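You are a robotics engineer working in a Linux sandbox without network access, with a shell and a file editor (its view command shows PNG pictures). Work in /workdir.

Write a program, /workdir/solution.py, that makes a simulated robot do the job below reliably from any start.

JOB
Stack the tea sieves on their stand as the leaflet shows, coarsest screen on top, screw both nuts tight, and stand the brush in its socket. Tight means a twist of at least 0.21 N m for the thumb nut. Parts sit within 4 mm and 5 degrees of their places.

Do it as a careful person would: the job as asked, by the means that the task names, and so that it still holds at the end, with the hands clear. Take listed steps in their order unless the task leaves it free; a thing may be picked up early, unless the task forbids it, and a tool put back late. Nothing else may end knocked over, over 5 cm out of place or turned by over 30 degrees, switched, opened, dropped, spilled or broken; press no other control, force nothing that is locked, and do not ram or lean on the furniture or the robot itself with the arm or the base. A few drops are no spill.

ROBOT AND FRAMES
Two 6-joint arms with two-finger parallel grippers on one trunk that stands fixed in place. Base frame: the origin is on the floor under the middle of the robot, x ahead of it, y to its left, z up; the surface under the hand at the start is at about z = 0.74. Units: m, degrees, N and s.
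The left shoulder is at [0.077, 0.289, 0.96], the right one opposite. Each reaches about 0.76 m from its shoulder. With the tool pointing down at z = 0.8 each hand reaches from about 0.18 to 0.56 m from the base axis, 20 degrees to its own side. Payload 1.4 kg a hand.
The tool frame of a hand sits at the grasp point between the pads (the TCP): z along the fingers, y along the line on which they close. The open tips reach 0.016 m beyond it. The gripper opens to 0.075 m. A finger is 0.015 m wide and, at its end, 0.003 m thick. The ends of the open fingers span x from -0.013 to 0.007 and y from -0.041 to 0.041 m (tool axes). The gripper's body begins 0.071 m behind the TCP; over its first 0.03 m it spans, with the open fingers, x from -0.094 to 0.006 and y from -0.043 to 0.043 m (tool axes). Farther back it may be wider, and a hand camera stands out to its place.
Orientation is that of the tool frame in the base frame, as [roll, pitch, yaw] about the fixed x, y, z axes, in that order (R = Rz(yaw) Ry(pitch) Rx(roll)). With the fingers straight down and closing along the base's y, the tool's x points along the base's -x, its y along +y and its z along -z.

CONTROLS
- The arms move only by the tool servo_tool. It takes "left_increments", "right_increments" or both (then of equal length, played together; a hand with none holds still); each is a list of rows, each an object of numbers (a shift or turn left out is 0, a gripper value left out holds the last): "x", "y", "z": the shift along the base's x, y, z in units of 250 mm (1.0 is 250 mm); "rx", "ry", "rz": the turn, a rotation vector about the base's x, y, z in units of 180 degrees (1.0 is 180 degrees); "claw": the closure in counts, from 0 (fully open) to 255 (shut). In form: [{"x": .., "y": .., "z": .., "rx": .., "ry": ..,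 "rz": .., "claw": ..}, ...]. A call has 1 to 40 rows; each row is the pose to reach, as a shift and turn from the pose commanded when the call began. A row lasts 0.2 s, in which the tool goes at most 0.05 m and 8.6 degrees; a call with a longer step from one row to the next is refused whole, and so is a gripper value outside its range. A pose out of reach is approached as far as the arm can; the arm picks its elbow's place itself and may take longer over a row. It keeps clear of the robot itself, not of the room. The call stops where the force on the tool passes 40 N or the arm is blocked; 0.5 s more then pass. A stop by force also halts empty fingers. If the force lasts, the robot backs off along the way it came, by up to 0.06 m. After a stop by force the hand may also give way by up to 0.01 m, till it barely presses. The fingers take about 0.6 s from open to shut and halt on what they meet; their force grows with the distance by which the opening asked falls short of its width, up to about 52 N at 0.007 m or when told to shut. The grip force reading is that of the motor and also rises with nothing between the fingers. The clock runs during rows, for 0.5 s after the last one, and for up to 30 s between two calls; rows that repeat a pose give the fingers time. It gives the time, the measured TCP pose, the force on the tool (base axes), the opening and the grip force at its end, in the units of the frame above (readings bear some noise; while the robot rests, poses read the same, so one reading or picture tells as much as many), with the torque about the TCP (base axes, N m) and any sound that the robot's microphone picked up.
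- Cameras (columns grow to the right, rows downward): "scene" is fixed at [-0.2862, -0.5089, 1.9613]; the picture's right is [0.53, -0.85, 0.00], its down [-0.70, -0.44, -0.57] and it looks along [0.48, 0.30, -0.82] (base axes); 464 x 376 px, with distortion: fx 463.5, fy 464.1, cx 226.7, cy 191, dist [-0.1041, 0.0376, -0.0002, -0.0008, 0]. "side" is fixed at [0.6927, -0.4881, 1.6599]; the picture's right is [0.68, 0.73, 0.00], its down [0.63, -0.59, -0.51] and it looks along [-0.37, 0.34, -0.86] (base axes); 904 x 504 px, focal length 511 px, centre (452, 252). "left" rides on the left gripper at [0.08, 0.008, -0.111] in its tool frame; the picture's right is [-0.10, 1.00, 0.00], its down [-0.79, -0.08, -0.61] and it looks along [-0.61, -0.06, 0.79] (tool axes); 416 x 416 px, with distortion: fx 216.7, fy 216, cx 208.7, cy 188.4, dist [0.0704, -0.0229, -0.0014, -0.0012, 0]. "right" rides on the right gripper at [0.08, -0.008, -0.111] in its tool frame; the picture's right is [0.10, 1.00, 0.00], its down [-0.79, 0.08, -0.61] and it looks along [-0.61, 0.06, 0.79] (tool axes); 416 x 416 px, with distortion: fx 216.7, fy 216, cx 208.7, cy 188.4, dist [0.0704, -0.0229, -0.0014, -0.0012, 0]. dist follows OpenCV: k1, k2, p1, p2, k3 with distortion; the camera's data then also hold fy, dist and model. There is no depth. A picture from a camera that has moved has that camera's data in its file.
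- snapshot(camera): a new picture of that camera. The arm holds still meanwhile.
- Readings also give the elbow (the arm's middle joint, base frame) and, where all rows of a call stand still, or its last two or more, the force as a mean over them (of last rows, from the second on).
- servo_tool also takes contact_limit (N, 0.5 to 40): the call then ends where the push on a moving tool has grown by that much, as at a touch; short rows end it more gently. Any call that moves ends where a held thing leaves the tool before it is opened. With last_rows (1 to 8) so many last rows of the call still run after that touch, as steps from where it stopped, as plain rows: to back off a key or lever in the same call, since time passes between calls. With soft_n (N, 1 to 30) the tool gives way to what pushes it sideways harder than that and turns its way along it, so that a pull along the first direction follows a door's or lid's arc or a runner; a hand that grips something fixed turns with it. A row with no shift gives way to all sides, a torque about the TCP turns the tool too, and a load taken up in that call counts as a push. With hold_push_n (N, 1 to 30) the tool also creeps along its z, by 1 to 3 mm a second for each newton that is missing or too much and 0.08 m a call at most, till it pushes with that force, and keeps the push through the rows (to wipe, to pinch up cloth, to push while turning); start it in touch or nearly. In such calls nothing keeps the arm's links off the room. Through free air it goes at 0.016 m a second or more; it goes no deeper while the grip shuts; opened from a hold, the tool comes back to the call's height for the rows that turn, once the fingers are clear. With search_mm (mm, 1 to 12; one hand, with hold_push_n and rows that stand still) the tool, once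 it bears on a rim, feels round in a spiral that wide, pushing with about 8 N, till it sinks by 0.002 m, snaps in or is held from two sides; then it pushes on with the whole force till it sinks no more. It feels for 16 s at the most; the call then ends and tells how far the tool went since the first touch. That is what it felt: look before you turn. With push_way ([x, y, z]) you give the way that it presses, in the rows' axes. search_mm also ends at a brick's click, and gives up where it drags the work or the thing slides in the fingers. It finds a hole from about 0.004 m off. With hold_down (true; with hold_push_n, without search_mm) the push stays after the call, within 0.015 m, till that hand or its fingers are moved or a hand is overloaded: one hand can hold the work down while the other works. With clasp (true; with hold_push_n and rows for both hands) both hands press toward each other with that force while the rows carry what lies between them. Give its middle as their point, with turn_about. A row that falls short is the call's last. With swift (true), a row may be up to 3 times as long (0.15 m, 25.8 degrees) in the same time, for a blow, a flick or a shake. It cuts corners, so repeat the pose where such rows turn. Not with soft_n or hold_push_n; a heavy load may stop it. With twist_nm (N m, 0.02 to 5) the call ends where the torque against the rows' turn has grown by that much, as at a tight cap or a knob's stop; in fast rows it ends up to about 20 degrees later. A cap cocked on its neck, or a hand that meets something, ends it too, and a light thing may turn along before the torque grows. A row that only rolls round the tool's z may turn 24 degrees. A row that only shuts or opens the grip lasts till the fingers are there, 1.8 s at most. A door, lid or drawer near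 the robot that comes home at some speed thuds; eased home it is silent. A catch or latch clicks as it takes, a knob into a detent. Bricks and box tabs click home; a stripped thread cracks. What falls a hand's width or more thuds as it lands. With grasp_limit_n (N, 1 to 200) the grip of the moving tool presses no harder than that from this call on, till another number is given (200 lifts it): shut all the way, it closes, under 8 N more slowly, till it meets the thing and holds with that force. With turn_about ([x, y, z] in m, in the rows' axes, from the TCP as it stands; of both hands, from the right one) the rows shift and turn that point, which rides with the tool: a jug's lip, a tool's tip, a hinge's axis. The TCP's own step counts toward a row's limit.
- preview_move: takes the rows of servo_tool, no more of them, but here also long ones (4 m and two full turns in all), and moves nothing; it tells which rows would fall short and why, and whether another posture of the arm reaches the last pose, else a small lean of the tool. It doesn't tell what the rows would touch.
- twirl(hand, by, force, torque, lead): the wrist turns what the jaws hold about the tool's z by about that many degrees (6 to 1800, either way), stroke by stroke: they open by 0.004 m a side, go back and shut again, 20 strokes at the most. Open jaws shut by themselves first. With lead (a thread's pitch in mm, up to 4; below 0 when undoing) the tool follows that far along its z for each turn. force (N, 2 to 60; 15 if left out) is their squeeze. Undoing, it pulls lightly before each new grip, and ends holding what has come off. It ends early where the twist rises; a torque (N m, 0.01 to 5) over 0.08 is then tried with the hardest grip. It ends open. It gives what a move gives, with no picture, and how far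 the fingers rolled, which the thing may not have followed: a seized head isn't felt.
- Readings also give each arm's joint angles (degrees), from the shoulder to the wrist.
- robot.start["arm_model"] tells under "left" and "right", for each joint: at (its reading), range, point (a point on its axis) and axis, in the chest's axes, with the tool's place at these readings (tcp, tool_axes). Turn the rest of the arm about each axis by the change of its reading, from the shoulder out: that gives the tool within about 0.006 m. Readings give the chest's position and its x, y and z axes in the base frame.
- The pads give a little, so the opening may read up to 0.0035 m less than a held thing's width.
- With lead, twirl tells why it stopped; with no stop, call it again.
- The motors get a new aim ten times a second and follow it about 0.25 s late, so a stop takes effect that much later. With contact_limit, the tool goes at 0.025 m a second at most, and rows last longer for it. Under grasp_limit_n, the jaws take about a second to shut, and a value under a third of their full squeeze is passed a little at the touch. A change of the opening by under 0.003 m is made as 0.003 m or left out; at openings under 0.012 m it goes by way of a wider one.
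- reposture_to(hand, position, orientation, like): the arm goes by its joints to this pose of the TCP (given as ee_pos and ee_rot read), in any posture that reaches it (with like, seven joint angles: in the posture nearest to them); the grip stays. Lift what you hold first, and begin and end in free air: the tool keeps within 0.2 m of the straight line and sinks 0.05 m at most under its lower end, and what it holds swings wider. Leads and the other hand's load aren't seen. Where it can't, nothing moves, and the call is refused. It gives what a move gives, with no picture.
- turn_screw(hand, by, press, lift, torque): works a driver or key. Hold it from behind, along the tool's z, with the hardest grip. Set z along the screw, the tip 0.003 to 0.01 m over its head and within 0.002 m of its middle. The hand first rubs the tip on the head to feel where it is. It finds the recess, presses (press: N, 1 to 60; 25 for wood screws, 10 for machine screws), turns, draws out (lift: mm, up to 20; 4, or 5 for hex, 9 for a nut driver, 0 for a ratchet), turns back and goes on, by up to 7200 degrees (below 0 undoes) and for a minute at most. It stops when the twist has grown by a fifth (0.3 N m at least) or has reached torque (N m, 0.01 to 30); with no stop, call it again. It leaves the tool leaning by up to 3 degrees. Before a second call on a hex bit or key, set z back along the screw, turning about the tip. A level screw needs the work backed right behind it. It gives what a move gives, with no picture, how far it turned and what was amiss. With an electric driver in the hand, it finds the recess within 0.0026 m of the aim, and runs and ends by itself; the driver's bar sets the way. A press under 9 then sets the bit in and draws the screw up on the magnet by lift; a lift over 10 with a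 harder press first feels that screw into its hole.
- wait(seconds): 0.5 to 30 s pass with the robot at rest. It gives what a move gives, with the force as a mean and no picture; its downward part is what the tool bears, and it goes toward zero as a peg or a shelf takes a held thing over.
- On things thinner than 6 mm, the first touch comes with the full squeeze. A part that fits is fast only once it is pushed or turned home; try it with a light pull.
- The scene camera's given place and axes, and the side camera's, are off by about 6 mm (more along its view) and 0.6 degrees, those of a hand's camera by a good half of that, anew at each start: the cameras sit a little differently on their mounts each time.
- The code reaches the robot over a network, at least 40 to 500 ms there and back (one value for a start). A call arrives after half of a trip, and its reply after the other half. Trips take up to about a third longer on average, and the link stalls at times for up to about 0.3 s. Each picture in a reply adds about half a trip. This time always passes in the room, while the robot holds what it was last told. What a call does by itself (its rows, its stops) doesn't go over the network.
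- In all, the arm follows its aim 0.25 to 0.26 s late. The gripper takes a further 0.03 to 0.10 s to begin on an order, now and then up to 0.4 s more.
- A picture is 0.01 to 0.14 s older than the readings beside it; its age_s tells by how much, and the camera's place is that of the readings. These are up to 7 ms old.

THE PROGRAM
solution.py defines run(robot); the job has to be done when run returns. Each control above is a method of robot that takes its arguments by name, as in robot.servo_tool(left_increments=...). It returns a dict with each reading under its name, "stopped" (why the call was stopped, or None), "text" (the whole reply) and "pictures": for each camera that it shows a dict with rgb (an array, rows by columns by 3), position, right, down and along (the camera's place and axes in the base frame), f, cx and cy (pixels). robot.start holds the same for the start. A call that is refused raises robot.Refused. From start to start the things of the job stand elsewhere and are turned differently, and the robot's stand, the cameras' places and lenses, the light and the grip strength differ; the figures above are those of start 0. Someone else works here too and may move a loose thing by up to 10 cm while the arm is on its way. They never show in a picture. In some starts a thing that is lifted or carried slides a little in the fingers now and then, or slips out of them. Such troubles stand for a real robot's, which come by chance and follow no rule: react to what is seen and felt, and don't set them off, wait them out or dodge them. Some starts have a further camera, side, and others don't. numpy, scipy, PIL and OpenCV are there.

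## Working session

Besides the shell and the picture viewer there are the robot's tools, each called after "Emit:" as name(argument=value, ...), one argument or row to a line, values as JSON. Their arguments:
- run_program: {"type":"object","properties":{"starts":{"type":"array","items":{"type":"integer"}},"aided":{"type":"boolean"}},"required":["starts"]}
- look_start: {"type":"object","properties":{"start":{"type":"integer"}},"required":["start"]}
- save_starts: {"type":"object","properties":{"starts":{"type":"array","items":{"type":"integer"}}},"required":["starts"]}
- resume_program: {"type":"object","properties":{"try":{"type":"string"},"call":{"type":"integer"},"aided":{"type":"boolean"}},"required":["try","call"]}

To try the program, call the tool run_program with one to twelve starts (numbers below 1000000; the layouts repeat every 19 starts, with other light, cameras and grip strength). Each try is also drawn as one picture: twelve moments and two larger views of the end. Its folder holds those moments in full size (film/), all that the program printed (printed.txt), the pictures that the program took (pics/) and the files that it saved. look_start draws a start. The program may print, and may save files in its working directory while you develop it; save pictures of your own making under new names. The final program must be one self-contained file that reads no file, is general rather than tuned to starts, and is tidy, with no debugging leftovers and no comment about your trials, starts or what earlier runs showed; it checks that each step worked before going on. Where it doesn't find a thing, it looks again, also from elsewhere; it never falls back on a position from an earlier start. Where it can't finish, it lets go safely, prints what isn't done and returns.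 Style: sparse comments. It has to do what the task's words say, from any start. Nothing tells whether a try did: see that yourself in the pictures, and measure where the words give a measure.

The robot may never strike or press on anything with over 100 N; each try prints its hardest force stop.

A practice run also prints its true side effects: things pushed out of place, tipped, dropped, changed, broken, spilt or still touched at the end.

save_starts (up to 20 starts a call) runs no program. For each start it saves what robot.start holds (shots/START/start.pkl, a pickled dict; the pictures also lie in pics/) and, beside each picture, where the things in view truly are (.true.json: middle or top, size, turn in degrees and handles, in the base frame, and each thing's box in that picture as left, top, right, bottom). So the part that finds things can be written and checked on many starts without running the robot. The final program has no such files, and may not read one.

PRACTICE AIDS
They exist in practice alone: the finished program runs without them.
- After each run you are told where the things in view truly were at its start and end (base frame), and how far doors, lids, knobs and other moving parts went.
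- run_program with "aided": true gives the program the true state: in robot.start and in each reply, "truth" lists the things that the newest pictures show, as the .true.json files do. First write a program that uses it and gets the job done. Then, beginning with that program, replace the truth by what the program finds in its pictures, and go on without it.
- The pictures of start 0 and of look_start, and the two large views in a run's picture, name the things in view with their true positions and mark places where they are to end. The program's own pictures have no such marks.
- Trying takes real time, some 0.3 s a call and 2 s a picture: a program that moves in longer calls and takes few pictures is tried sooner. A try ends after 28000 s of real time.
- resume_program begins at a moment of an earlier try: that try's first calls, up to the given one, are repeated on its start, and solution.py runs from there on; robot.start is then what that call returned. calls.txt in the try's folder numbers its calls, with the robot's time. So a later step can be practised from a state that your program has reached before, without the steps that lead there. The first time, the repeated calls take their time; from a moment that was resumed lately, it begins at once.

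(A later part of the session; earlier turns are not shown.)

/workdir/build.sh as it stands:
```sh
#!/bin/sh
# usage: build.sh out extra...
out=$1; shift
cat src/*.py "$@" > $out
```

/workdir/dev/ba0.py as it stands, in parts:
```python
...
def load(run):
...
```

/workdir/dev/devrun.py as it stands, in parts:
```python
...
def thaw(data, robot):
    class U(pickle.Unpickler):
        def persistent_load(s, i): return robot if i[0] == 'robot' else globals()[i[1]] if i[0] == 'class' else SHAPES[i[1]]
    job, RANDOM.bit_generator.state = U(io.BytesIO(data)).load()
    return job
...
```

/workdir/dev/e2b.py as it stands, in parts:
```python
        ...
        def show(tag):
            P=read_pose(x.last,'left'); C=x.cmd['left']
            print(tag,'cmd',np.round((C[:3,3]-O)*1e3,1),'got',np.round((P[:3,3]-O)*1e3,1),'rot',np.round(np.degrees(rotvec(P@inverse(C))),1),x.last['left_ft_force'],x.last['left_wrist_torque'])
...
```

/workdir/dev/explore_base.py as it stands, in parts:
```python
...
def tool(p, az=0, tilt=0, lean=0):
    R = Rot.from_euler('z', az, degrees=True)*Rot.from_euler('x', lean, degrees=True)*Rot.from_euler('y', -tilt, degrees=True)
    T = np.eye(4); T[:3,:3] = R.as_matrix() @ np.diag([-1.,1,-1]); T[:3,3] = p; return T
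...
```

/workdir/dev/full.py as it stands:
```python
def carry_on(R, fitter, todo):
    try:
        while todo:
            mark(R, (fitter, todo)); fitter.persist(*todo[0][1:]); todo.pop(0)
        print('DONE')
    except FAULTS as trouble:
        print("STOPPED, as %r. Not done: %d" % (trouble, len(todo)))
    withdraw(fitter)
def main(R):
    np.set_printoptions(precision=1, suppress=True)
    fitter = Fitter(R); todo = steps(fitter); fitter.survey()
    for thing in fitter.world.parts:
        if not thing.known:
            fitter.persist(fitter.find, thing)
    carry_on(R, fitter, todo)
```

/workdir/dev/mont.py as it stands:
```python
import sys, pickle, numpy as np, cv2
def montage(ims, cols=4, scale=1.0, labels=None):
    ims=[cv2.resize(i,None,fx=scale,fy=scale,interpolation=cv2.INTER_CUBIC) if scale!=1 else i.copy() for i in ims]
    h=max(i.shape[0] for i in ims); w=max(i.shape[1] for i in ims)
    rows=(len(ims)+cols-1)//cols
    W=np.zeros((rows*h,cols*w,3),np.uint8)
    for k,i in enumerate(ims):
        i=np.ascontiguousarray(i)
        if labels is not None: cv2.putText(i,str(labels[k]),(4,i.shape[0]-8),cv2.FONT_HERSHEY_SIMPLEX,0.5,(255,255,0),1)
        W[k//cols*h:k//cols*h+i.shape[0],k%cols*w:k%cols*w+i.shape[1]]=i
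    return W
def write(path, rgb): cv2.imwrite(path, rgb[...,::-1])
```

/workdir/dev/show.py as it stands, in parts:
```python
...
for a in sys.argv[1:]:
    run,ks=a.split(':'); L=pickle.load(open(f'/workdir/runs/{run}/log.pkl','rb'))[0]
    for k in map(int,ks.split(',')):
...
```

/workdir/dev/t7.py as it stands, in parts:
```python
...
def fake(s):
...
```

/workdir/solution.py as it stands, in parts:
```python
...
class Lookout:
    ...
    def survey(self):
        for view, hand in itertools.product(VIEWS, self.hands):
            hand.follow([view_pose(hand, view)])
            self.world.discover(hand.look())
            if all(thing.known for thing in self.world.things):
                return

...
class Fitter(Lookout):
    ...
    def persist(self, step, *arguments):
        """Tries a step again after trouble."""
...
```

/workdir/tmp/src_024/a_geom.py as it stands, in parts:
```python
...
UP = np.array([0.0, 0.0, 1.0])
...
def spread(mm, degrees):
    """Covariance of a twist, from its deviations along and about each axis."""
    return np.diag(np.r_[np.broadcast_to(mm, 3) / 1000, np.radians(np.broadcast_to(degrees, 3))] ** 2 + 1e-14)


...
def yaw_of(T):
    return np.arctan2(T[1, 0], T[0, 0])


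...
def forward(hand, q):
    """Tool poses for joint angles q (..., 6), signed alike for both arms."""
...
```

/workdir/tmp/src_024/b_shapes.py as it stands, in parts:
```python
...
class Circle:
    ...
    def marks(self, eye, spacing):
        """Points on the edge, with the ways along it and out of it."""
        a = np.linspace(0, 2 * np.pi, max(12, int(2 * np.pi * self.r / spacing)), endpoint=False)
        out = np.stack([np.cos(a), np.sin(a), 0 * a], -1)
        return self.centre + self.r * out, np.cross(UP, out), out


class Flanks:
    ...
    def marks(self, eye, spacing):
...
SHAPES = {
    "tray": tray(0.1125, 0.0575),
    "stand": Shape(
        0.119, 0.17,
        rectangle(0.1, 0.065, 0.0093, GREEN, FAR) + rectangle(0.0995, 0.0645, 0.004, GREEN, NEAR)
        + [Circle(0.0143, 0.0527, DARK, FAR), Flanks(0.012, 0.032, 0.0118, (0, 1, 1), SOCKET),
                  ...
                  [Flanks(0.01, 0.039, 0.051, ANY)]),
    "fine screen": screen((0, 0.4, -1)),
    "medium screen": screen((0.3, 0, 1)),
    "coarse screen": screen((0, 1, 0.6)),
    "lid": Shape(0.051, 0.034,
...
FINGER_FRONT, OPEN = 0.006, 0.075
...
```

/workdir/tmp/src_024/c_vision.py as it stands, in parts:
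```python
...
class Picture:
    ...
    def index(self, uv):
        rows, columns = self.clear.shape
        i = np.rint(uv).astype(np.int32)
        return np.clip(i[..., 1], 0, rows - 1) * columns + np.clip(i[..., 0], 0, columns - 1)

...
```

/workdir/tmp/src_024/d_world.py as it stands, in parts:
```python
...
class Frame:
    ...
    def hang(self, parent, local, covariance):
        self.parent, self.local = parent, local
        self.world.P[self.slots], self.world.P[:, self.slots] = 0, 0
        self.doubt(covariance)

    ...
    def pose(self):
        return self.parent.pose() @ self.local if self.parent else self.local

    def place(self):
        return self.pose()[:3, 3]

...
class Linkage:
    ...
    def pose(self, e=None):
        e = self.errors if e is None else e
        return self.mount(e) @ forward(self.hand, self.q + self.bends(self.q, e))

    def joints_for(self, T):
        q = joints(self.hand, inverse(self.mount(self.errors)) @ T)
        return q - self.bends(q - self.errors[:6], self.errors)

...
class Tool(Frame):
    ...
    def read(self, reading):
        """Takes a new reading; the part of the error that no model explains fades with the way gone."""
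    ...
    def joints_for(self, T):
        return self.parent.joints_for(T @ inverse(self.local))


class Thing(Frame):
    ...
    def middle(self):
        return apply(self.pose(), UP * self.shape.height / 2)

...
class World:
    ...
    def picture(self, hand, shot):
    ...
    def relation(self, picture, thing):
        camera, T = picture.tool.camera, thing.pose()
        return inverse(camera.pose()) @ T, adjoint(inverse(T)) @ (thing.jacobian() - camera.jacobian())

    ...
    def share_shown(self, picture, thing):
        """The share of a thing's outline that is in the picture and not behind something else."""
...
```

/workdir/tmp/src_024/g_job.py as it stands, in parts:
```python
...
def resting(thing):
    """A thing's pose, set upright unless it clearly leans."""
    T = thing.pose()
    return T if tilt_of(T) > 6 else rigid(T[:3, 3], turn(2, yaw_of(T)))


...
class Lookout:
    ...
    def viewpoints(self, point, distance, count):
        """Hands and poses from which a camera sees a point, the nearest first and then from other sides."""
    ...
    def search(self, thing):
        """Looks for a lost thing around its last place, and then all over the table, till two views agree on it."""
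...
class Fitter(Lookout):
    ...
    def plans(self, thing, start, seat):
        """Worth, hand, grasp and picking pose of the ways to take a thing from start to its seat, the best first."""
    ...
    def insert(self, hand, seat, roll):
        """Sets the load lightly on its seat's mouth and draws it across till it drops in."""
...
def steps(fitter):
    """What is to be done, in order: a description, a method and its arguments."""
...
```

View /workdir/tmp/a.png

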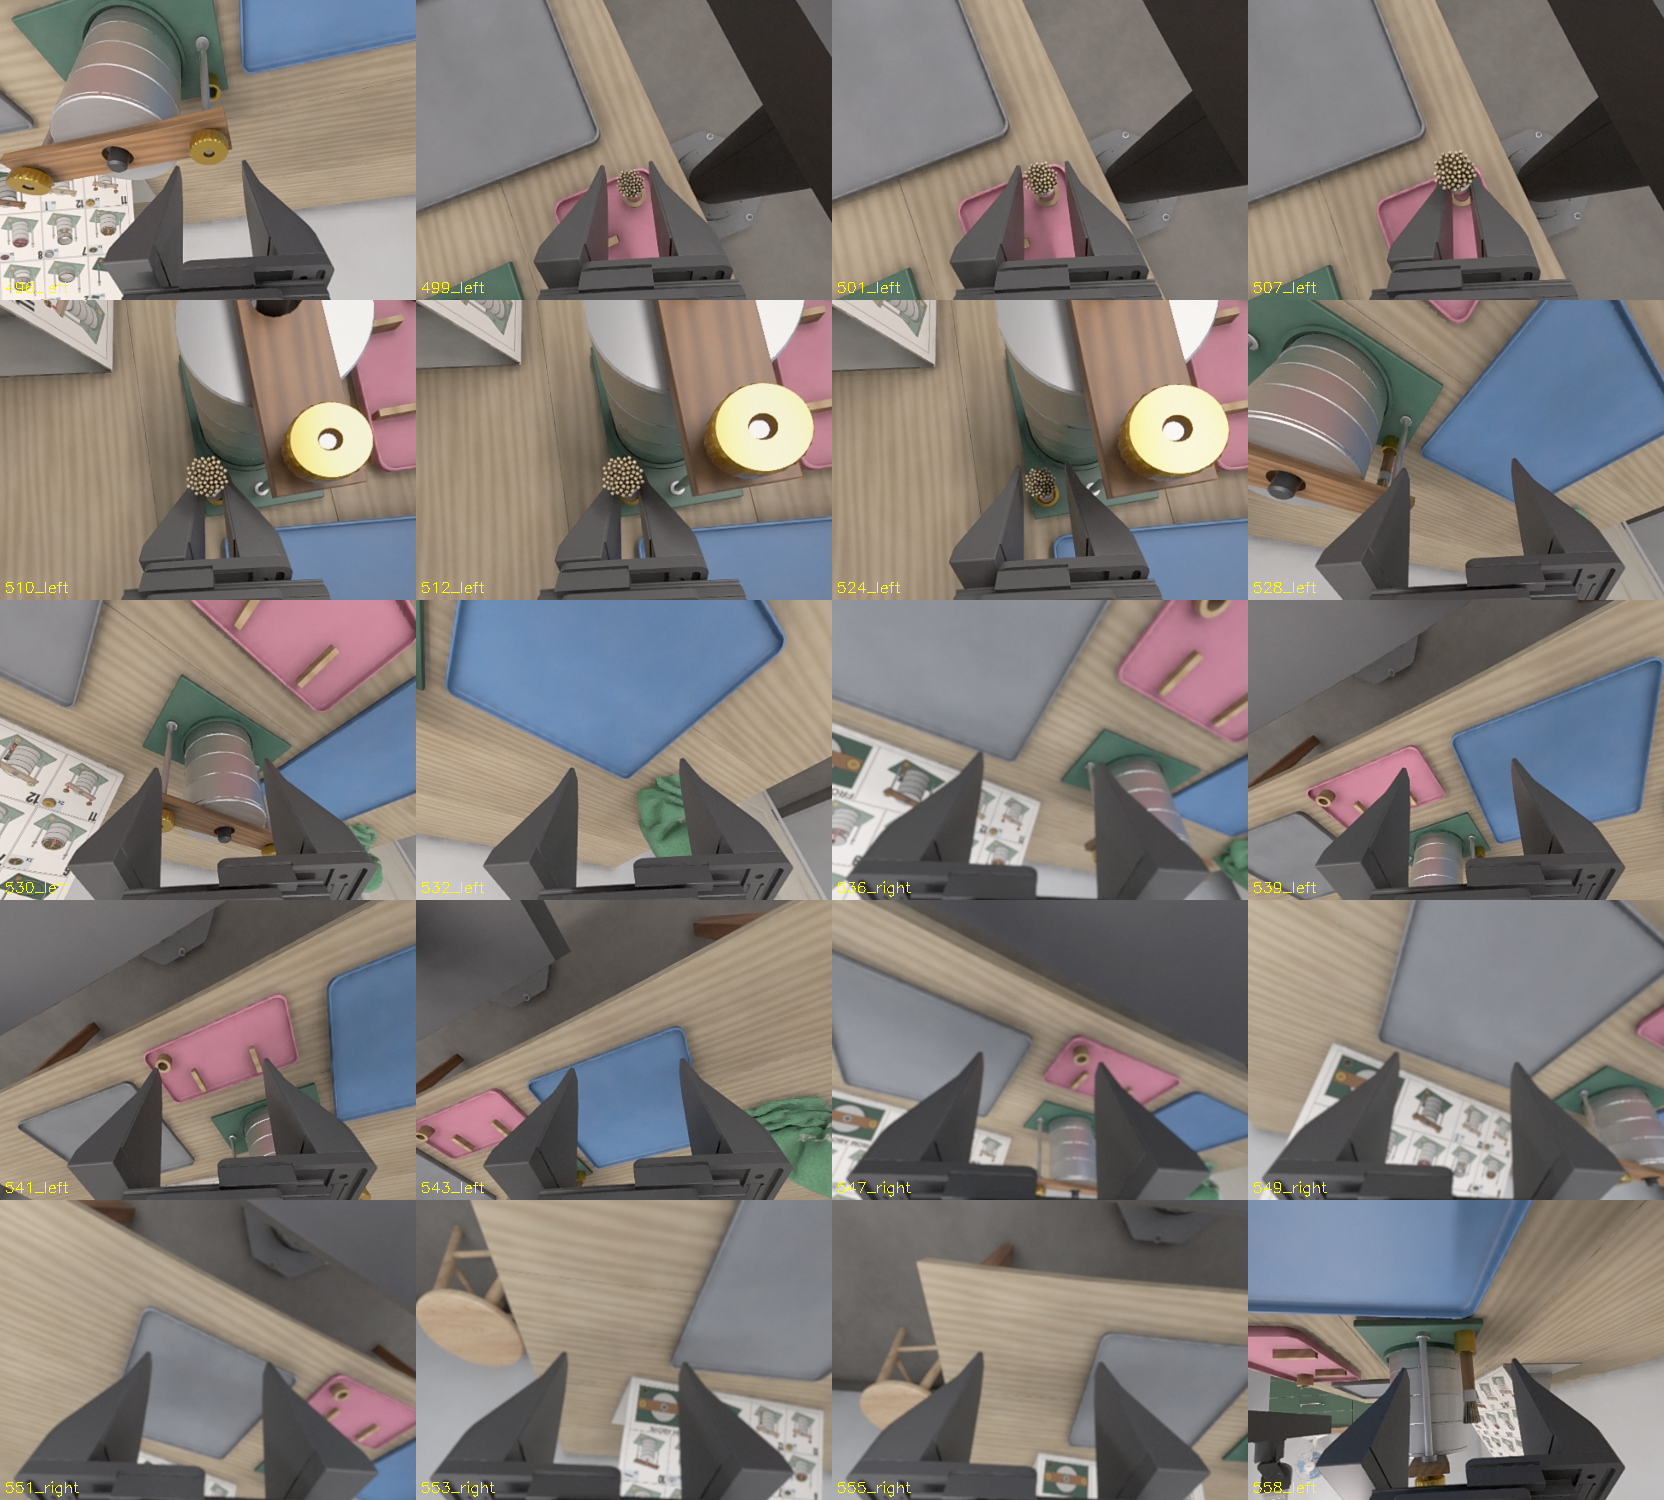

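```bash
cd /workdir && cat dev/from.py | head -30; sed -n 1,12p dev/lib.py | cut -c1-220; cat dev/t7.py | cut -c1-240
```

```text
"""from.py RUN MARK LAST: thaws a mark with the current src and tracks the later pictures."""
import sys
exec(open('/workdir/dev/lib.py').read()); exec(open('/workdir/dev/devrun.py').read())
class Replay: pass
IMS=[];LB=[]
for a in sys.argv[1:]:
    RUN,K,LAST=a.split(':'); K=int(K); LAST=int(LAST)
    LOG,MARKS=pickle.load(open(f'/workdir/runs/{RUN}/log.pkl','rb'))
    job=thaw(MARKS[K],Replay())
    if isinstance(job,tuple): job=job[0]
    w=job.world; w.slack=0
    for k in range(K+1,LAST+1):
        name,kw,r=LOG[k]
        if name!='snapshot':
            for h in job.hands: h.take_in(r)
            continue
        shot=r['pictures'][kw['camera']]; pic=w.picture(kw['camera'],shot); w.track(pic)
        print(RUN,'@',k,' '.join(f'{t.name}:{t.match.quality:.2f}/{t.match.likeness:.2f}/{t.match.surprise:.0f}/{t.match.count}{"" if t.seen else "!"}' for t in w.things if t.match and t.match.count))
        if k>=LAST-1: im=overlay(w,pic,shot['rgb'],1.3,rows=262)
    IMS.append(im); LB.append(k)
write('/workdir/tmp/a.png',montage(IMS,3,1,LB))
import glob,os,sys,pickle,time
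sys.path.insert(0,'/workdir/dev')
from mont import montage, write
for _f in sorted(glob.glob(os.environ.get('SRC','/workdir/src')+'/*.py')): exec(compile(open(_f).read(),_f,'exec'))
np.set_printoptions(precision=2,suppress=True,linewidth=170)
NAME={'sieve stand':'stand','catch pan':'pan','sieve ring':'ring','sieve lid':'lid','clamp bar':'bar','thumb nut':'nut','screen brush':'brush','clamp tray':'tray'}
def truths(tr):
    return [(NAME.get(t['name'],t['name']),rigid([*t['centre'][:2],t['foot_top_z'][0]],turn(2,np.radians(t['yaw'])))) for t in tr if NAME.get(t['name'],t['name']) in SHAPES]
def overlay(w,pic,rgb,s=2,things=None,rows=280,gamma=.7):
    im=cv2.resize((255*(rgb/255)**gamma).astype(np.uint8),None,fx=s,fy=s,interpolation=cv2.INTER_CUBIC)
    cs,_=cv2.findContours(pic.clear,cv2.RETR_LIST,cv2.CHAIN_APPROX_SIMPLE)
    cv2.drawContours(im,[(c*s).astype(np.int32) for c in cs],-1,(255,0,255),1)
exec(open('/workdir/dev/lib.py').read())
import json
class Rb: pass
def fake(s):
    st=pickle.load(open(f'shots/{s}/start.pkl','rb')); r=Rb(); r.start=st; job=Fitter(r); w=job.world
    tr={}
    for f in glob.glob(f'shots/{s}/pics/*.true.json'):
        d=json.load(open(f)); d=d if isinstance(d,list) else d['things']
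        for t in d: tr[(t['name'],round(t['centre'][0],2),round(t['centre'][1],2))]=t
    tr=truths(tr.values())
    for t in w.things:
        names=[n for n,T in tr]
        if t.name in names: t.hang(None,tr.pop(names.index(t.name))[1],spread(1,1)); t.known=True; t.lost=False; w.back=max(w.back,t.place()[0]+.1)
    return job,w
az=lambda T: round(np.degrees(wrap(yaw_of(T)-np.pi)))
if __name__=='__main__':
  for n,s in enumerate(map(int,sys.argv[1:])):
    job,w=fake(s); t0=time.time(); out=[]; T=w.things
    if os.environ.get('E'):
        rng=np.random.default_rng(int(os.environ['E'])*100+s)
        for h in job.hands: L=h.tool.parent; L.errors=L.errors+rng.standard_normal(15)*np.sqrt(np.diag(w.P)[L.slots])
    for step in steps(job):
        if len(step)==2:
            sc=step[1].__self__
            try: sc.plan(); (sc.high-sc.low<100 or 180-tilt_of(sc.grasp.pose)>48) and out.append(f"screw:{sc.hand.name[0]}{round(180-tilt_of(sc.grasp.pose))}/{sc.high-sc.low}")
            except Trouble: out.append('SCREW:NONE')
            continue
        _,_,t,seat=step
        if t.known:
            P=job.plans(t,resting(t),seat); job.homes[t]=resting(t); tag=''
            if not P:
                legs=[]
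                for place in job.free_places(t,0):
                    second=job.plans(t,place.pose(),seat); first=second and job.plans(t,resting(t),place)
                    if first: legs.append((min(first[0][0],second[0][0]),place))
                if legs: t.hang(None,max(legs,key=lambda l:l[0])[1].pose(),spread(1,1)); P=job.plans(t,resting(t),seat); tag='RELAY'
            if not P: out.append(t.name.upper()+':NONE')
            else:
                _,hand,g,pose=P[0]
                r0=hand.room(g.opening).route(view_pose(hand,PARK),raised(pose,.04))
                t.shape=SHAPES[t.name]; t.hang(hand.tool,inverse(g.pose),spread(1,1)); hand.load=t
                t1=time.time()
                for n,(wo,Tt,roll) in enumerate(job.seatings(hand,t,seat,g.pose,g.opening)[:6]):
                    r=hand.room(g.width).route(raised(pose,.035),raised(Tt,seat.entry+OVER))
                    if r: break
                bend=np.degrees(hand.tool.joints_for(raised(Tt,seat.entry))[2]-ELBOW_BEND)
                if tag or bend<27 or not r0 or not r or n or os.environ.get('V'): out.append(f"{t.name.split()[0]}:{tag}{hand.name[0]}{round(np.degrees(np.arctan2(g.pose[0,2],-g.pose[2,2])))}/{az(pose)}>{az(Tt)} b{bend:.0f} {'roll%d '%roll 
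                hand.load=None
        t.shape=SHAPES[t.name]; t.hang(w.stand,seat.local,spread(1,1))
    print('==',s,round(time.time()-t0),'s',' | '.join(out),flush=True)
```

```bash
cd /workdir && cat > dev/v1.py <<'EOF'
"""v1.py N...: for each part in its seat, the share of it that the first views of inspect would show."""
__name__='x'; exec(open('/workdir/dev/t7.py').read())
def shown(job,hand,T,t):
    w=job.world; tool=hand.tool; keep=(tool.reading,tool.parent.q.copy(),tool.opening,tool.local)
    shot=dict(job.hands[0].robot.start['pictures'][hand.name]); C=forward(hand.name,tool.joints_for(T))@tool.mount
    shot.update(position=C[:3,3],right=C[:3,0],down=C[:3,1],along=C[:3,2]); tool.finger_looks=9; tool.opening=OPEN
    pic=w.picture(hand.name,shot); s=w.share_shown(pic,t); n=len(w.marks(pic,t,w.relation(pic,t)[0]))
    tool.reading,tool.parent.q,tool.opening,tool.local=keep
    return '%s%.0f/%d'%(hand.name[0],100*s,n)
for s in map(int,sys.argv[1:]):
    job,w=fake(s); t0=time.time(); out=[]
    for step in steps(job):
        if len(step)==2: sc=step[1].__self__; t,seat=sc.nut,sc.seat
        else: _,_,t,seat=step
        t.known,t.lost=True,False
        t.shape=SHAPES[t.name]; t.hang(w.stand,seat.local,spread(1,1))
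        if t.name in os.environ.get('P','brush').split(','):
            views=job.viewpoints(*((t.middle(),.2,3,t) if os.environ.get('NEW') else (t.place()+UP*t.shape.height,.2,3)))
            out.append(t.name+' '+' '.join(shown(job,h,T,t) for h,T in views))
    print(s,np.round(w.stand.place()[:2],2),round(np.degrees(yaw_of(w.stand.pose()))),' | '.join(out),'%.1fs'%(time.time()-t0),flush=True)
EOF
ls shots | tr '\n' ' '; OMP_NUM_THREADS=1 P=brush,nut,bar,lid python dev/v1.py $(seq 0 18)
```

```text
0 1 10 11 12 13 14 15 16 17 18 2 3 4 5 6 7 8 9 0 [0.46 0.01] -92 lid l100/108 l100/108 r100/108 | bar l84/147 l83/145 r83/144 | nut r100/56 r100/61 l100/59 | nut l100/56 l100/59 r100/66 | nut r100/56 r100/61 l100/59 | brush r67/18 r67/26 l65/22 0.4s
1 [0.44 0.08] -93 lid l100/105 l100/105 r100/108 | bar l89/155 l80/139 r83/145 | nut r100/61 r100/60 l100/61 | nut l100/55 l100/55 r100/66 | nut r100/61 r100/60 l100/61 | brush r67/18 r67/26 l64/18 0.4s
2 [0.56 0.16] -83 lid l100/108 l96/104 l100/107 | bar l84/147 l82/143 l83/147 | nut l100/60 l100/66 r100/66 | nut l100/60 l100/61 l100/66 | nut l100/60 l100/66 r100/66 | brush r65/22 r65/26 l67/22 0.3s
3 [0.51 0.1 ] 91 lid l100/108 l100/108 r96/104 | bar l86/150 r89/157 l83/146 | nut l100/56 l100/61 l100/61 | nut l100/61 l100/65 r100/65 | nut l100/56 l100/61 l100/61 | brush  0.3s
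4 [0.44 0.03] -85 lid l100/105 l100/105 r100/108 | bar l89/155 l77/134 r83/145 | nut r100/56 l100/61 r100/61 | nut l100/55 l100/56 r100/66 | nut r100/56 l100/61 r100/61 | brush r67/18 r67/26 l67/18 0.4s
5 [0.59 0.02] -82 lid l100/108 r100/108 l96/103 | bar l84/148 r82/146 l82/146 | nut r100/66 r100/66 l100/65 | nut l100/60 l100/66 r100/65 | nut r100/66 r100/66 l100/65 | brush r65/22 r65/26 r65/22 0.3s
6 [0.43 0.14] -93 lid l100/105 l100/103 r95/103 | bar l89/155 l74/128 l76/132 | nut l100/55 l100/55 r100/60 | nut l100/55 l100/54 l100/55 | nut l100/55 l100/55 r100/60 | brush r67/18 r67/26 l64/18 0.4s
7 [0.5  0.15] -83 lid l100/105 l100/108 r95/103 | bar l89/154 l78/136 r86/153 | nut l100/60 l100/61 r100/66 | nut l100/55 l100/61 l100/61 | nut l100/60 l100/61 r100/66 | brush l67/18 r65/26 l67/18 0.4s
8 [0.56 0.16] -92 lid l100/108 l96/104 l100/108 | bar l84/147 l89/157 l82/145 | nut l100/61 l100/65 r100/65 | nut l100/61 l100/61 l100/61 | nut l100/61 l100/65 r100/65 | brush l67/18 r67/26 l64/18 0.4s
9 [ 0.53 -0.06] -91 lid r100/108 l96/104 r100/108 | bar r82/143 l89/157 r83/145 | nut r100/61 r100/61 l100/65 | nut l100/60 r100/65 l100/65 | nut r100/61 r100/61 l100/65 | brush r67/18 r67/26 l65/26 0.3s
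10 [0.49 0.03] -82 lid l100/108 l100/108 r100/108 | bar l84/147 l82/144 r82/143 | nut r100/60 r100/61 l100/66 | nut l100/55 l100/60 r100/66 | nut r100/60 r100/61 l100/66 | brush r67/18 r65/26 r64/18 0.4s
11 [0.55 0.12] -92 lid l100/108 l96/104 r100/108 | bar l84/147 l82/143 r81/144 | nut l100/61 r100/66 l100/65 | nut l100/61 l100/65 l100/61 | nut l100/61 r100/66 l100/65 | brush l64/18 r67/26 l65/22 0.4s
12 [0.46 0.04] -92 lid l100/105 l100/108 r100/108 | bar l89/154 l79/137 r83/145 | nut r100/56 l100/59 r100/59 | nut l100/56 l100/55 r100/66 | nut r100/56 l100/59 r100/59 | brush r67/18 r67/26 l64/18 0.4s
13 [0.44 0.02] -85 lid l100/105 r100/108 l100/108 | bar l89/155 l77/134 r83/145 | nut r100/55 r100/55 l100/61 | nut l100/55 l100/56 r100/60 | nut r100/55 r100/55 l100/61 | brush r67/18 r65/26 l67/18 0.4s
14 [0.44 0.02] -93 lid l100/105 l100/105 r100/108 | bar l89/155 l80/134 r83/145 | nut r100/55 r100/56 l100/60 | nut l100/55 l100/55 r100/65 | nut r100/55 r100/56 l100/60 | brush r67/18 r67/26 l64/18 0.4s
15 [ 0.53 -0.01] -88 lid l100/108 r100/108 l96/104 | bar l82/144 r84/147 l89/155 | nut r100/61 r100/65 l100/65 | nut l100/61 l100/66 r100/65 | nut r100/61 r100/65 l100/65 | brush r67/18 r65/26 l65/22 0.3s
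16 [0.45 0.1 ] 3 lid l100/105 l100/105 r100/108 | bar l79/138 l85/148 r83/146 | nut l100/61 l100/60 r100/65 | nut l100/55 l100/53 l100/54 | nut l100/61 l100/60 r100/65 | brush r65/26 0.3s
17 [ 0.5  -0.04] -89 lid l100/108 r100/108 l96/104 | bar l82/144 r82/142 l89/156 | nut r100/61 r100/60 l100/64 | nut l100/61 l100/61 r100/64 | nut r100/61 r100/60 l100/64 | brush r67/18 r67/26 l65/22 0.3s
18 [0.55 0.03] -85 lid l100/108 r96/104 l96/104 | bar l84/147 r88/156 l82/144 | nut r100/61 r100/66 l100/66 | nut l100/61 l100/66 r100/65 | nut r100/61 r100/66 l100/66 | brush r64/18 r65/26 l67/22 0.3s
```

```bash
cd /workdir && cat > dev/s1.py <<'EOF'
"""s1.py RUN...: offsets (mm) of the stacked parts from the stand's axis at each mark of an aided run."""
import pickle,sys,numpy as np
for run in sys.argv[1:]:
    LOG,M=pickle.load(open(f'/workdir/runs/{run}/log.pkl','rb')); st=None; state={}; print(run)
    marks=sorted(M)+[len(LOG)-1]; last=None
    for k,(n,kw,r) in enumerate(LOG):
        tr=r.get('truth') or []
        for t in tr:
            if t['name']=='sieve stand': st=np.array(t['centre'][:2])
        if n=='snapshot':
          for t in tr:
            z=t['centre'][2]; key={('catch pan',765):'P',('sieve ring',793):'R1',('sieve ring',827):'R2',('sieve ring',861):'R3',('fine screen',795):'s1',('medium screen',829):'s2',('coarse screen',863):'s3',('sieve lid',891):'L'}
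            for (nm,zz),v in key.items():
                if t['name']==nm and abs(z*1e3-zz)<1.1 and st is not None and np.linalg.norm(t['centre'][:2]-st)<.008: state[v]=1e3*(t['centre'][:2]-st)
        if k in marks:
            s=' '.join('%s(%.1f,%.1f)'%(v,*state[v]) for v in ('P','R1','s1','R2','s2','R3','s3','L') if v in state)
            if s!=last and (marks.index(k) in (1,2,4,6,8,9,10,11) or k==marks[-1]): print('  ',marks.index(k),s)
            last=s
EOF
python dev/s1.py 021_start57 021_start58 021_start59 021_start60; ls -d runs/021* | tr '\n' ' '
```

```text
021_start57
   1 P(0.0,1.0)
   2 P(0.0,1.0) R1(0.0,1.0)
   4 P(0.0,1.0) R1(0.0,1.0) s1(1.0,0.0) R2(1.0,0.0)
   6 P(0.0,1.0) R1(0.0,1.0) s1(1.0,0.0) R2(1.0,0.0) s2(2.0,1.0) R3(0.0,1.0)
   8 P(1.0,1.0) R1(0.0,1.0) s1(1.0,0.0) R2(1.0,0.0) s2(2.0,1.0) R3(1.0,1.0) s3(2.0,2.0) L(2.0,1.0)
   10 P(0.0,1.0) R1(0.0,1.0) s1(1.0,0.0) R2(1.0,0.0) s2(2.0,1.0) R3(1.0,1.0) s3(2.0,2.0) L(2.0,1.0)
   11 P(0.0,0.0) R1(0.0,0.0) s1(1.0,-1.0) R2(0.0,-1.0) s2(2.0,0.0) R3(1.0,0.0) s3(2.0,1.0) L(2.0,0.0)
021_start58
   1 P(0.0,0.0)
   2 P(-1.0,0.0) R1(-2.0,0.0)
   4 P(-1.0,0.0) R1(-2.0,0.0) s1(0.0,0.0) R2(-1.0,0.0)
   6 P(-1.0,0.0) R1(-2.0,0.0) s1(0.0,0.0) R2(-1.0,0.0) s2(0.0,0.0) R3(-1.0,0.0)
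   8 P(-1.0,0.0) R1(-2.0,0.0) s1(0.0,0.0) R2(-1.0,0.0) s2(0.0,0.0) R3(-1.0,-1.0) s3(1.0,-1.0) L(0.0,-1.0)
   11 P(-1.0,0.0) R1(-2.0,0.0) s1(0.0,0.0) R2(-1.0,0.0) s2(0.0,0.0) R3(0.0,-1.0) s3(1.0,-1.0) L(0.0,-1.0)
021_start59
   1 P(0.0,-1.0)
   2 P(0.0,-1.0) R1(0.0,-1.0)
   4 P(0.0,-1.0) R1(0.0,-1.0) s1(1.0,0.0) R2(0.0,-1.0)
   6 P(0.0,-1.0) R1(0.0,-1.0) s1(1.0,0.0) R2(0.0,-1.0) s2(1.0,-1.0) R3(1.0,-1.0)
   8 P(0.0,-1.0) R1(0.0,-1.0) s1(1.0,0.0) R2(0.0,-1.0) s2(1.0,-1.0) R3(1.0,-1.0) s3(1.0,0.0) L(0.0,0.0)
   10 P(0.0,-1.0) R1(0.0,-1.0) s1(1.0,0.0) R2(0.0,-1.0) s2(1.0,-1.0) R3(0.0,-1.0) s3(1.0,0.0) L(0.0,0.0)
   11 P(0.0,-1.0) R1(0.0,-1.0) s1(0.0,0.0) R2(0.0,-1.0) s2(0.0,-1.0) R3(0.0,-1.0) s3(0.0,0.0) L(0.0,0.0)
021_start60
   1 P(1.0,-1.0)
   2 P(1.0,0.0) R1(1.0,0.0)
   4 P(1.0,0.0) R1(1.0,0.0) s1(2.0,1.0) R2(2.0,0.0)
   6 P(1.0,0.0) R1(1.0,0.0) s1(2.0,1.0) R2(2.0,1.0) s2(2.0,1.0) R3(2.0,1.0)
   8 P(1.0,0.0) R1(1.0,0.0) s1(2.0,1.0) R2(2.0,1.0) s2(2.0,1.0) R3(2.0,1.0) s3(2.0,1.0) L(2.0,2.0)
   11 P(1.0,-1.0) R1(1.0,0.0) s1(2.0,1.0) R2(2.0,1.0) s2(2.0,1.0) R3(2.0,1.0) s3(2.0,1.0) L(2.0,2.0)
runs/021_start44 runs/021_start45 runs/021_start46 runs/021_start56 runs/021_start57 runs/021_start58 runs/021_start59 runs/021_start60 runs/021_start61 runs/021_start62 runs/021_start63 runs/021_start64 
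```

```bash
cd /workdir && cat runs/025_start87/printed.txt | cut -c1-200; ls runs/025_start87 runs/025_start87/film; cat > dev/s2.py <<'EOF'
"""Final offsets from the stand's axis (mm), copied from the end reports: P R1 s1 R2 s2 R3 s3 L."""
import numpy as np
D={75:[(0,0),(0,1),(2,0),(0,0),(1,0),(-1,0),(1,0),(0,0)],
76:[(0,0),(-1,0),(1,0),(-1,0),(1,0),(0,1),(2,0),(1,1)],
77:[(0,0),(-1,-1),(0,0),(0,-1),(1,-1),(0,-1),(0,-1),(0,-1)],
78:[(1,0),(0,0),(2,0),(0,0),(1,0),(0,0),(-1,1),(0,0)],
79:[(1,0),(1,0),(1,0),(2,0),(3,0),(1,-1),(2,-1),(1,-1)],
80:[(1,0),(0,-2),(2,0),(1,-1),(2,-1),(1,-1),(2,-1),(2,-1)],
81:[(-1,1),(0,1),(2,2),(-1,0),(1,1),(-1,0),(0,0),(0,0)],
83:[(0,0),(1,0),(2,0),(1,-1),(2,0),(1,-1),(2,-1),(1,-1)],
84:[(1,-1),(0,-1),(2,0),(0,0),(1,1),(0,0),(1,0),(0,0)],
85:[(0,0),(1,0),(0,0),(1,1),(1,0),(0,1),(-1,1),(0,1)],
86:[(-1,0),(-1,1),(0,1),(-1,1),(1,1),(-1,1),(-1,1),(-1,0)],
87:[(-1,0),(-2,0),(-1,1),(-2,1),(-1,1),(-3,2),(-1,2),(-2,2)],
88:[(0,-1),(0,-1),(1,0),(-1,-1),(1,-1),(0,-2),(1,-1),(0,-1)],
89:[(1,0),(1,0),(1,0),(2,0),(2,0),(2,0),(2,0),(2,0)],
90:[(0,-1),(0,-2),(2,-2),(1,-3),(2,-2),(0,-3),(2,-2),(0,-3)],
91:[(1,-1),(2,-1),(2,0),(2,-1),(2,0),(2,-1),(1,0),(2,-1)],
92:[(1,1),(1,1),(2,0),(1,1),(0,2),(1,0),(2,1),(0,0)],
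93:[(1,0),(2,0),(3,1),(2,0),(3,1),(1,0),(3,0),(2,-1)],
94:[(-1,1),(1,0),(2,1),(1,0),(2,1),(2,-1),(1,-1),(2,0)],
95:[(0,-1),(0,-1),(2,0),(0,-1),(1,-1),(1,-1),(3,-1),(1,-1)],
96:[(0,1),(0,1),(1,0),(0,1),(1,1),(0,1),(0,1),(0,0)],
97:[(-1,0),(-2,0),(-1,-1),(-2,0),(-2,0),(-3,0),(-2,0),(-3,0)],
98:[(1,0),(1,1),(1,1),(1,1),(1,0),(1,1),(1,0),(1,1)]}
A=np.array(list(D.values()),float); np.set_printoptions(precision=2,suppress=True,linewidth=150)
print('mean x',A[...,0].mean(0)); print('mean y',A[...,1].mean(0)); print('sd x  ',A[...,0].std(0)); print('sd y  ',A[...,1].std(0))
print('worst per run',np.sort(np.linalg.norm(A,axis=2).max(1)))
for a,b,n in ((1,0,'R1-P'),(3,1,'R2-R1'),(5,3,'R3-R2'),(7,5,'L-R3'),(2,1,'s1-R1'),(4,3,'s2-R2'),(6,5,'s3-R3')): d=A[:,a]-A[:,b]; print(n,d.mean(0),d.std(0),np.linalg.norm(d,axis=1).max())
EOF
python dev/s2.py
```

```text
Done: the sieves are stacked, both nuts are tight and the brush stands in its socket.
runs/025_start87:
calls.txt
film
film.png
pics
printed.txt
solution.py

runs/025_start87/film:
00_0s.png
01_47s.png
02_70s.png
03_114s.png
04_161s.png
05_235s.png
06_302s.png
07_419s.png
08_587s.png
09_768s.png
10_858s.png
11_987s.png
mean x [0.17 0.17 1.26 0.3  1.17 0.17 0.87 0.39]
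mean y [-0.04 -0.13  0.17 -0.13  0.13 -0.22 -0.09 -0.26]
sd x   [0.76 1.05 1.03 1.2  1.09 1.31 1.36 1.24]
sd y   [0.62 0.9  0.76 0.95 0.9  1.1  0.93 0.99]
worst per run [1.41 1.41 1.41 1.41 1.41 2.   2.   2.   2.   2.   2.   2.24 2.24 2.24 2.24 2.24 2.83 3.   3.   3.16 3.16 3.16 3.61]
R1-P [ 0.   -0.09] [0.83 0.65] 2.23606797749979
R2-R1 [0.13 0.  ] [0.54 0.59] 1.4142135623730951
R3-R2 [-0.13 -0.09] [0.68 0.5 ] 1.4142135623730951
L-R3 [ 0.22 -0.04] [0.51 0.46] 1.4142135623730951
s1-R1 [1.09 0.3 ] [0.83 0.8 ] 2.8284271247461903
s2-R2 [0.87 0.26] [0.74 0.61] 2.23606797749979
s3-R3 [0.7  0.13] [1.04 0.54] 2.23606797749979
```

```bash
cd /workdir && cat > dev/s3.py <<'EOF'
"""Believed against true offsets from the stand's axis, in run 024."""
import io,contextlib
exec(open('/workdir/dev/lib.py').read()); exec(open('/workdir/dev/devrun.py').read())
with contextlib.redirect_stdout(io.StringIO()): exec(open('/workdir/dev/s2.py').read())
class Replay: pass
B=[];Tr=[]
for s in D:
    if s>86: continue
    LOG,M=pickle.load(open(f'/workdir/runs/024_start{s}/log.pkl','rb')); ks=sorted(M)
    job=thaw(M[ks[9]],Replay())[0]; w=job.world
    parts=sorted([t for t in w.parts if t.shape.round and t.shape.radius>.04],key=lambda t:t.place()[2])
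    b=np.array([(t.place()-w.stand.place())[:2]*1e3 for t in parts]); B.append(b); Tr.append(D[s])
    print(s,' '.join('(%.1f,%.1f|%d,%d)'%(*x,*y) for x,y in zip(b,D[s])))
B=np.array(B);Tr=np.array(Tr,float)
print('believed mean',B.mean(0).T,'sd',B.std(0).T,sep='\n'); print('error mean',(Tr-B).mean(0).T,'sd',(Tr-B).std(0).T,sep='\n')
EOF
OMP_NUM_THREADS=1 python dev/s3.py
```

```text
75 (0.4,-0.1|0,0) (0.3,0.4|0,1) (2.1,-0.0|2,0) (-0.9,0.6|0,0) (1.2,0.4|1,0) (-0.4,-0.1|-1,0) (0.6,0.3|1,0) (0.7,-0.5|0,0)
76 (-0.3,-0.1|0,0) (-1.0,-0.1|-1,0) (0.7,-0.6|1,0) (-0.5,-0.6|-1,0) (1.1,-0.6|1,0) (-0.4,-0.1|0,1) (1.1,0.5|2,0) (0.6,0.4|1,1)
77 (-0.1,-0.5|0,0) (0.0,-1.9|-1,-1) (0.6,-1.2|0,0) (0.0,-0.5|0,-1) (1.5,-1.2|1,-1) (0.4,-1.0|0,-1) (1.5,-0.7|0,-1) (0.9,-1.4|0,-1)
78 (0.5,-0.1|1,0) (0.7,0.0|0,0) (1.4,-0.0|2,0) (-0.1,0.1|0,0) (1.2,-0.5|1,0) (0.5,0.1|0,0) (0.2,0.5|-1,1) (0.6,-0.9|0,0)
79 (0.5,-0.3|1,0) (1.5,0.2|1,0) (0.9,-0.3|1,0) (2.0,0.4|2,0) (2.9,0.9|3,0) (2.1,1.0|1,-1) (3.0,0.6|2,-1) (1.3,-1.5|1,-1)
80 (0.9,-0.7|1,0) (0.3,-1.5|0,-2) (1.3,-0.4|2,0) (0.6,-1.1|1,-1) (1.8,-0.9|2,-1) (0.4,-1.0|1,-1) (1.6,-1.5|2,-1) (1.9,-1.6|2,-1)
81 (-0.7,0.6|-1,1) (0.1,0.4|0,1) (1.0,1.0|2,2) (-0.2,-0.2|-1,0) (1.2,0.2|1,1) (-0.1,-0.8|-1,0) (1.0,-0.0|0,0) (0.9,-0.8|0,0)
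83 (-0.4,-0.2|0,0) (0.2,0.2|1,0) (1.2,0.1|2,0) (0.5,-0.1|1,-1) (1.0,0.2|2,0) (0.6,-0.3|1,-1) (1.4,-0.2|2,-1) (1.3,-0.9|1,-1)
84 (0.8,-0.7|1,-1) (0.3,-0.8|0,-1) (1.8,0.3|2,0) (0.2,-0.2|0,0) (1.0,1.0|1,1) (0.3,0.1|0,0) (1.5,0.2|1,0) (0.7,-0.3|0,0)
85 (0.6,-0.2|0,0) (1.6,-0.2|1,0) (0.8,-0.3|0,0) (2.0,0.6|1,1) (1.9,-0.2|1,0) (0.7,1.1|0,1) (0.1,1.1|-1,1) (0.7,2.3|0,1)
86 (0.6,0.2|-1,0) (-0.5,0.7|-1,1) (0.6,1.5|0,1) (-0.6,1.0|-1,1) (0.7,1.0|1,1) (-0.4,0.4|-1,1) (-0.2,1.3|-1,1) (-0.2,-0.1|-1,0)
believed mean
[[ 0.27  0.31  1.13  0.28  1.4   0.34  1.07  0.84]
 [-0.21 -0.24 -0.   -0.01  0.01 -0.05  0.19 -0.48]]
sd
[[0.51 0.71 0.46 0.91 0.58 0.68 0.84 0.49]
 [0.36 0.78 0.69 0.59 0.74 0.68 0.76 1.06]]
error mean
[[-0.09 -0.31  0.14 -0.1  -0.04 -0.34 -0.43 -0.48]
 [ 0.21  0.15  0.27 -0.09  0.08 -0.04 -0.28  0.3 ]]
sd
[[0.6  0.44 0.6  0.55 0.45 0.55 0.81 0.41]
 [0.27 0.42 0.5  0.43 0.45 0.78 0.55 0.58]]
```

```bash
cd /workdir && cat > dev/s4.py <<'EOF'
"""Shift between the last nudge and the look after release, in the tool's horizontal axes (ahead, left)."""
import re,sys,glob,numpy as np,collections
YAW={75:-85,76:-92,77:-93,78:-83,79:91,80:-85,81:-82,82:-93,83:-83,84:-92,85:-91,86:-82}
vec=lambda l: np.array(re.search(r'\[([^\]]*)\]',l).group(1).split(),float)
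R=lambda a: np.array([[np.cos(a),-np.sin(a)],[np.sin(a),np.cos(a)]])
S=collections.defaultdict(list)
for s,yaw in YAW.items():
    name=None
    for l in open(f'/workdir/runs/024_start{s}/trace.txt',errors='ignore'):
        m=re.match(r'@\d+ (.*) (left|right) \[.*tilt (-?\d+) lean',l)
        if m: name,tilt=m.group(1).split()[-1],int(m.group(3)); last=None
        elif ' over ' in l: az=float(re.search(r'az (-?\d+)',l).group(1))
        elif ' nudge ' in l: last=vec(l)
        elif ' left True' in l and last is not None:
            M=R(np.radians(yaw-az)); S[name].append([*(M@last[:2]),*(M@(vec(l)-last)[:2]),tilt,last[2]])
np.set_printoptions(precision=2,suppress=True,linewidth=150)
for n in ('pan','ring','screen','lid'):
    a=np.array(S[n]); print(n,len(a),'before release',a[:,:2].mean(0),a[:,:2].std(0),'shift',a[:,2:4].mean(0),a[:,2:4].std(0),'after',(a[:,:2]+a[:,2:4]).mean(0),'z',a[:,5].mean().round(2))
a=np.array(S['screen'])
for t in np.unique(a[:,4]): print(t,(a[:,4]==t).sum(),a[a[:,4]==t].mean(0))
EOF
python dev/s4.py
```

```text
pan 12 before release [0.47 0.15] [0.51 0.84] shift [-0.16  0.04] [0.72 0.67] after [0.31 0.19] z 0.27
ring 36 before release [0.16 0.17] [0.66 0.46] shift [-0.14  0.11] [0.63 0.68] after [0.03 0.28] z 0.53
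screen 36 before release [0.4  0.17] [0.76 0.54] shift [ 0.58 -0.04] [0.51 0.65] after [0.98 0.13] z 0.32
lid 12 before release [0.32 0.19] [0.71 0.27] shift [ 0.17 -0.12] [0.43 0.56] after [0.48 0.07] z 0.93
22.0 20 [ 0.26  0.09  0.78 -0.01 22.    0.19]
30.0 5 [ 0.37  0.51  0.5  -0.41 30.    0.3 ]
36.0 8 [ 0.54  0.15  0.28  0.08 36.    0.69]
42.0 3 [ 1.04  0.23  0.14  0.03 42.    0.2 ]
```

```bash
cd /workdir && awk '{printf "%s:%s ", $1, substr($4,1,4)}' runs/025_start94/calls.txt | cut -c1-50; python - <<'EOF'
import sys,glob,cv2,os
sys.path.insert(0,'dev')
from mont import *
fs=sorted(glob.glob('runs/025_start94/film/*.png'))
print(fs)
fs=sorted(glob.glob('runs/025_start94/pics/*_left.png')+glob.glob('runs/025_start94/pics/*_right.png'))
print([os.path.basename(f)[:-4] for f in fs][55:100])
EOF
```

```text
1:serv 2:snap 3:serv 4:snap 5:serv 6:snap 7:serv 8
['runs/025_start94/film/00_0s.png', 'runs/025_start94/film/01_40s.png', 'runs/025_start94/film/02_79s.png', 'runs/025_start94/film/03_120s.png', 'runs/025_start94/film/04_177s.png', 'runs/025_start94/film/05_250s.png', 'runs/025_start94/film/06_354s.png', 'runs/025_start94/film/07_492s.png', 'runs/025_start94/film/08_693s.png', 'runs/025_start94/film/09_813s.png', 'runs/025_start94/film/10_960s.png', 'runs/025_start94/film/11_1105s.png']
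['219_right', '228_right', '232_right', '234_right', '239_left', '241_left', '245_left', '248_left', '250_left', '255_left', '265_left', '270_right', '272_right', '276_right', '280_right', '282_right', '284_right', '286_right', '293_right', '296_right', '302_right', '313_right', '323_right', '333_right', '344_right', '354_right', '358_right', '369_right', '384_right', '395_right', '407_right', '411_left', '413_left', '417_left', '420_left', '422_left', '424_left', '426_left', '432_left', '435_left', '439_left', '449_left', '459_left', '469_left', '478_left']
```

```bash
cd /workdir && python - <<'EOF'
import sys,glob,cv2,os
sys.path.insert(0,'dev')
from mont import *
fs=sorted(glob.glob('runs/025_start94/pics/*_left.png')+glob.glob('runs/025_start94/pics/*_right.png'))[54:66]
ims=[(255*(cv2.imread(f)[:270,:,::-1]/255)**.7).astype(np.uint8) for f in fs]
write('tmp/a.png',montage(ims,4,0.9,[os.path.basename(f)[:-4] for f in fs]))
EOF
cat > dev/b5.py <<'EOF'
"""b5.py N...: how many plans the bar has, and how that fares when the estimates are a little off."""
__name__='x'; exec(open('/workdir/dev/t7.py').read())
for s in map(int,sys.argv[1:]):
    out=[]
    for e in range(8):
        job,w=fake(s); rng=np.random.default_rng(e)
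        if e:
            for h in job.hands: L=h.tool.parent; L.errors=L.errors+rng.standard_normal(15)*np.sqrt(np.diag(w.P)[L.slots])
        for step in steps(job):
            _,_,t,seat=step
            if t.name=='bar':
                n=[]
                for w.slack in (0,.0008,.0016,.0024): n.append(len(job.plans(t,resting(t),seat)))
                out.append('/'.join(map(str,n))); break
            t.shape=SHAPES[t.name]; t.hang(w.stand,seat.local,spread(1,1))
    print(s,' '.join(out),flush=True)
EOF
OMP_NUM_THREADS=1 python dev/b5.py 18 5 & OMP_NUM_THREADS=1 python dev/b5.py 2 9; wait
```

```text
2 28/28/28/28 28/28/28/28 28/28/28/28 22/22/22/22 28/28/28/28 28/28/28/28 27/27/27/27 28/28/28/28
18 24/24/24/25 26/26/26/27 26/26/26/27 24/24/24/25 20/20/20/21 26/26/26/27 24/24/24/25 23/23/23/24
5 8/8/8/8 7/7/7/7 8/8/8/8 3/3/3/3 5/5/5/5 8/8/8/8 9/9/9/9 8/8/8/8
9 37/37/38/38 36/36/37/37 37/37/38/38 33/33/34/34 30/30/31/31 35/35/36/36 34/34/35/35 32/32/33/33
```

View /workdir/tmp/a.png

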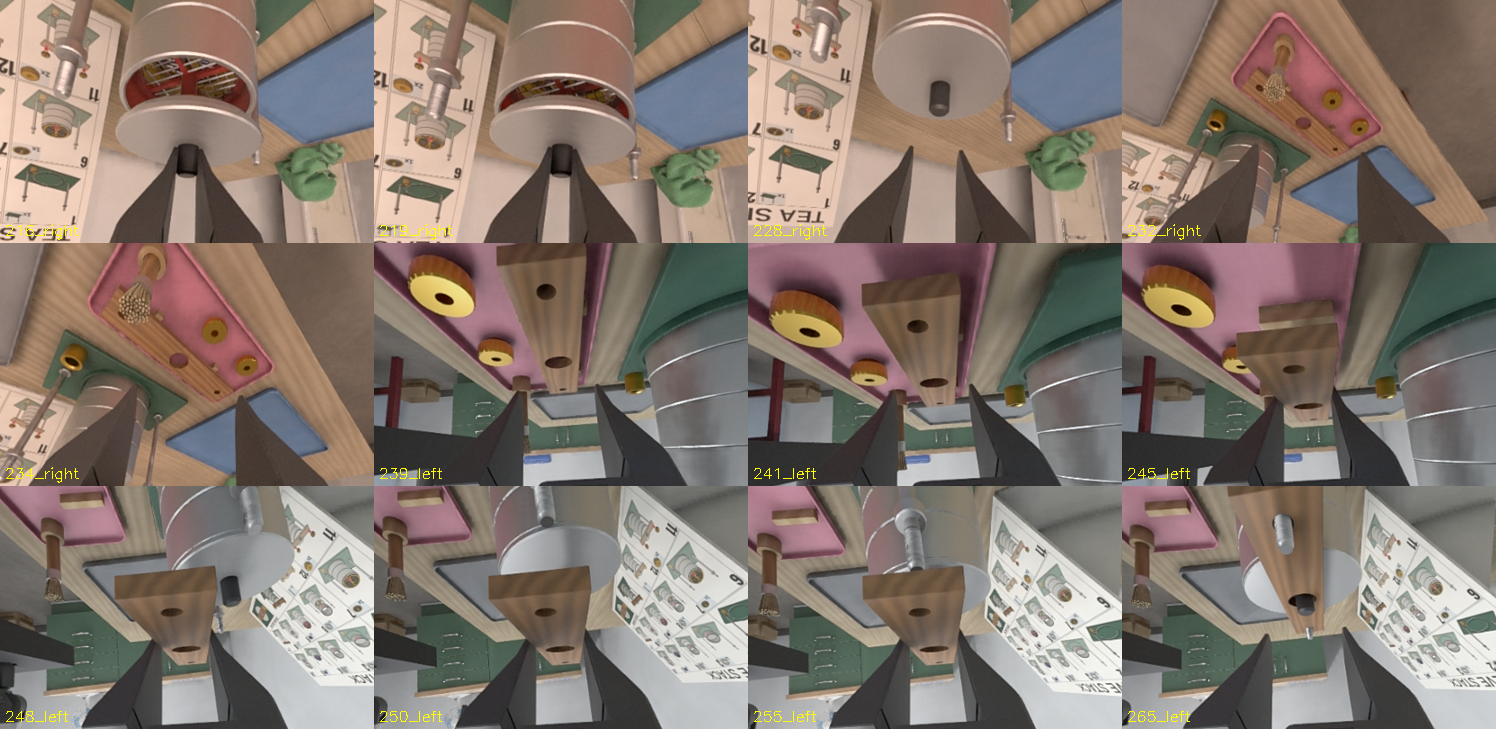

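```bash
cd /workdir && cat > dev/upto.py <<'EOF'
def main(R):
    np.set_printoptions(precision=1, suppress=True)
    fitter = Fitter(R); todo = steps(fitter)[:9]; fitter.survey()
    for thing in fitter.world.parts:
        if not thing.known:
            fitter.persist(fitter.find, thing)
    carry_on(R, fitter, todo)
EOF
./build.sh solution.py dev/devrun.py dev/spy.py dev/full.py dev/upto.py && python -c "import solution"
```

```text
(no output)
```

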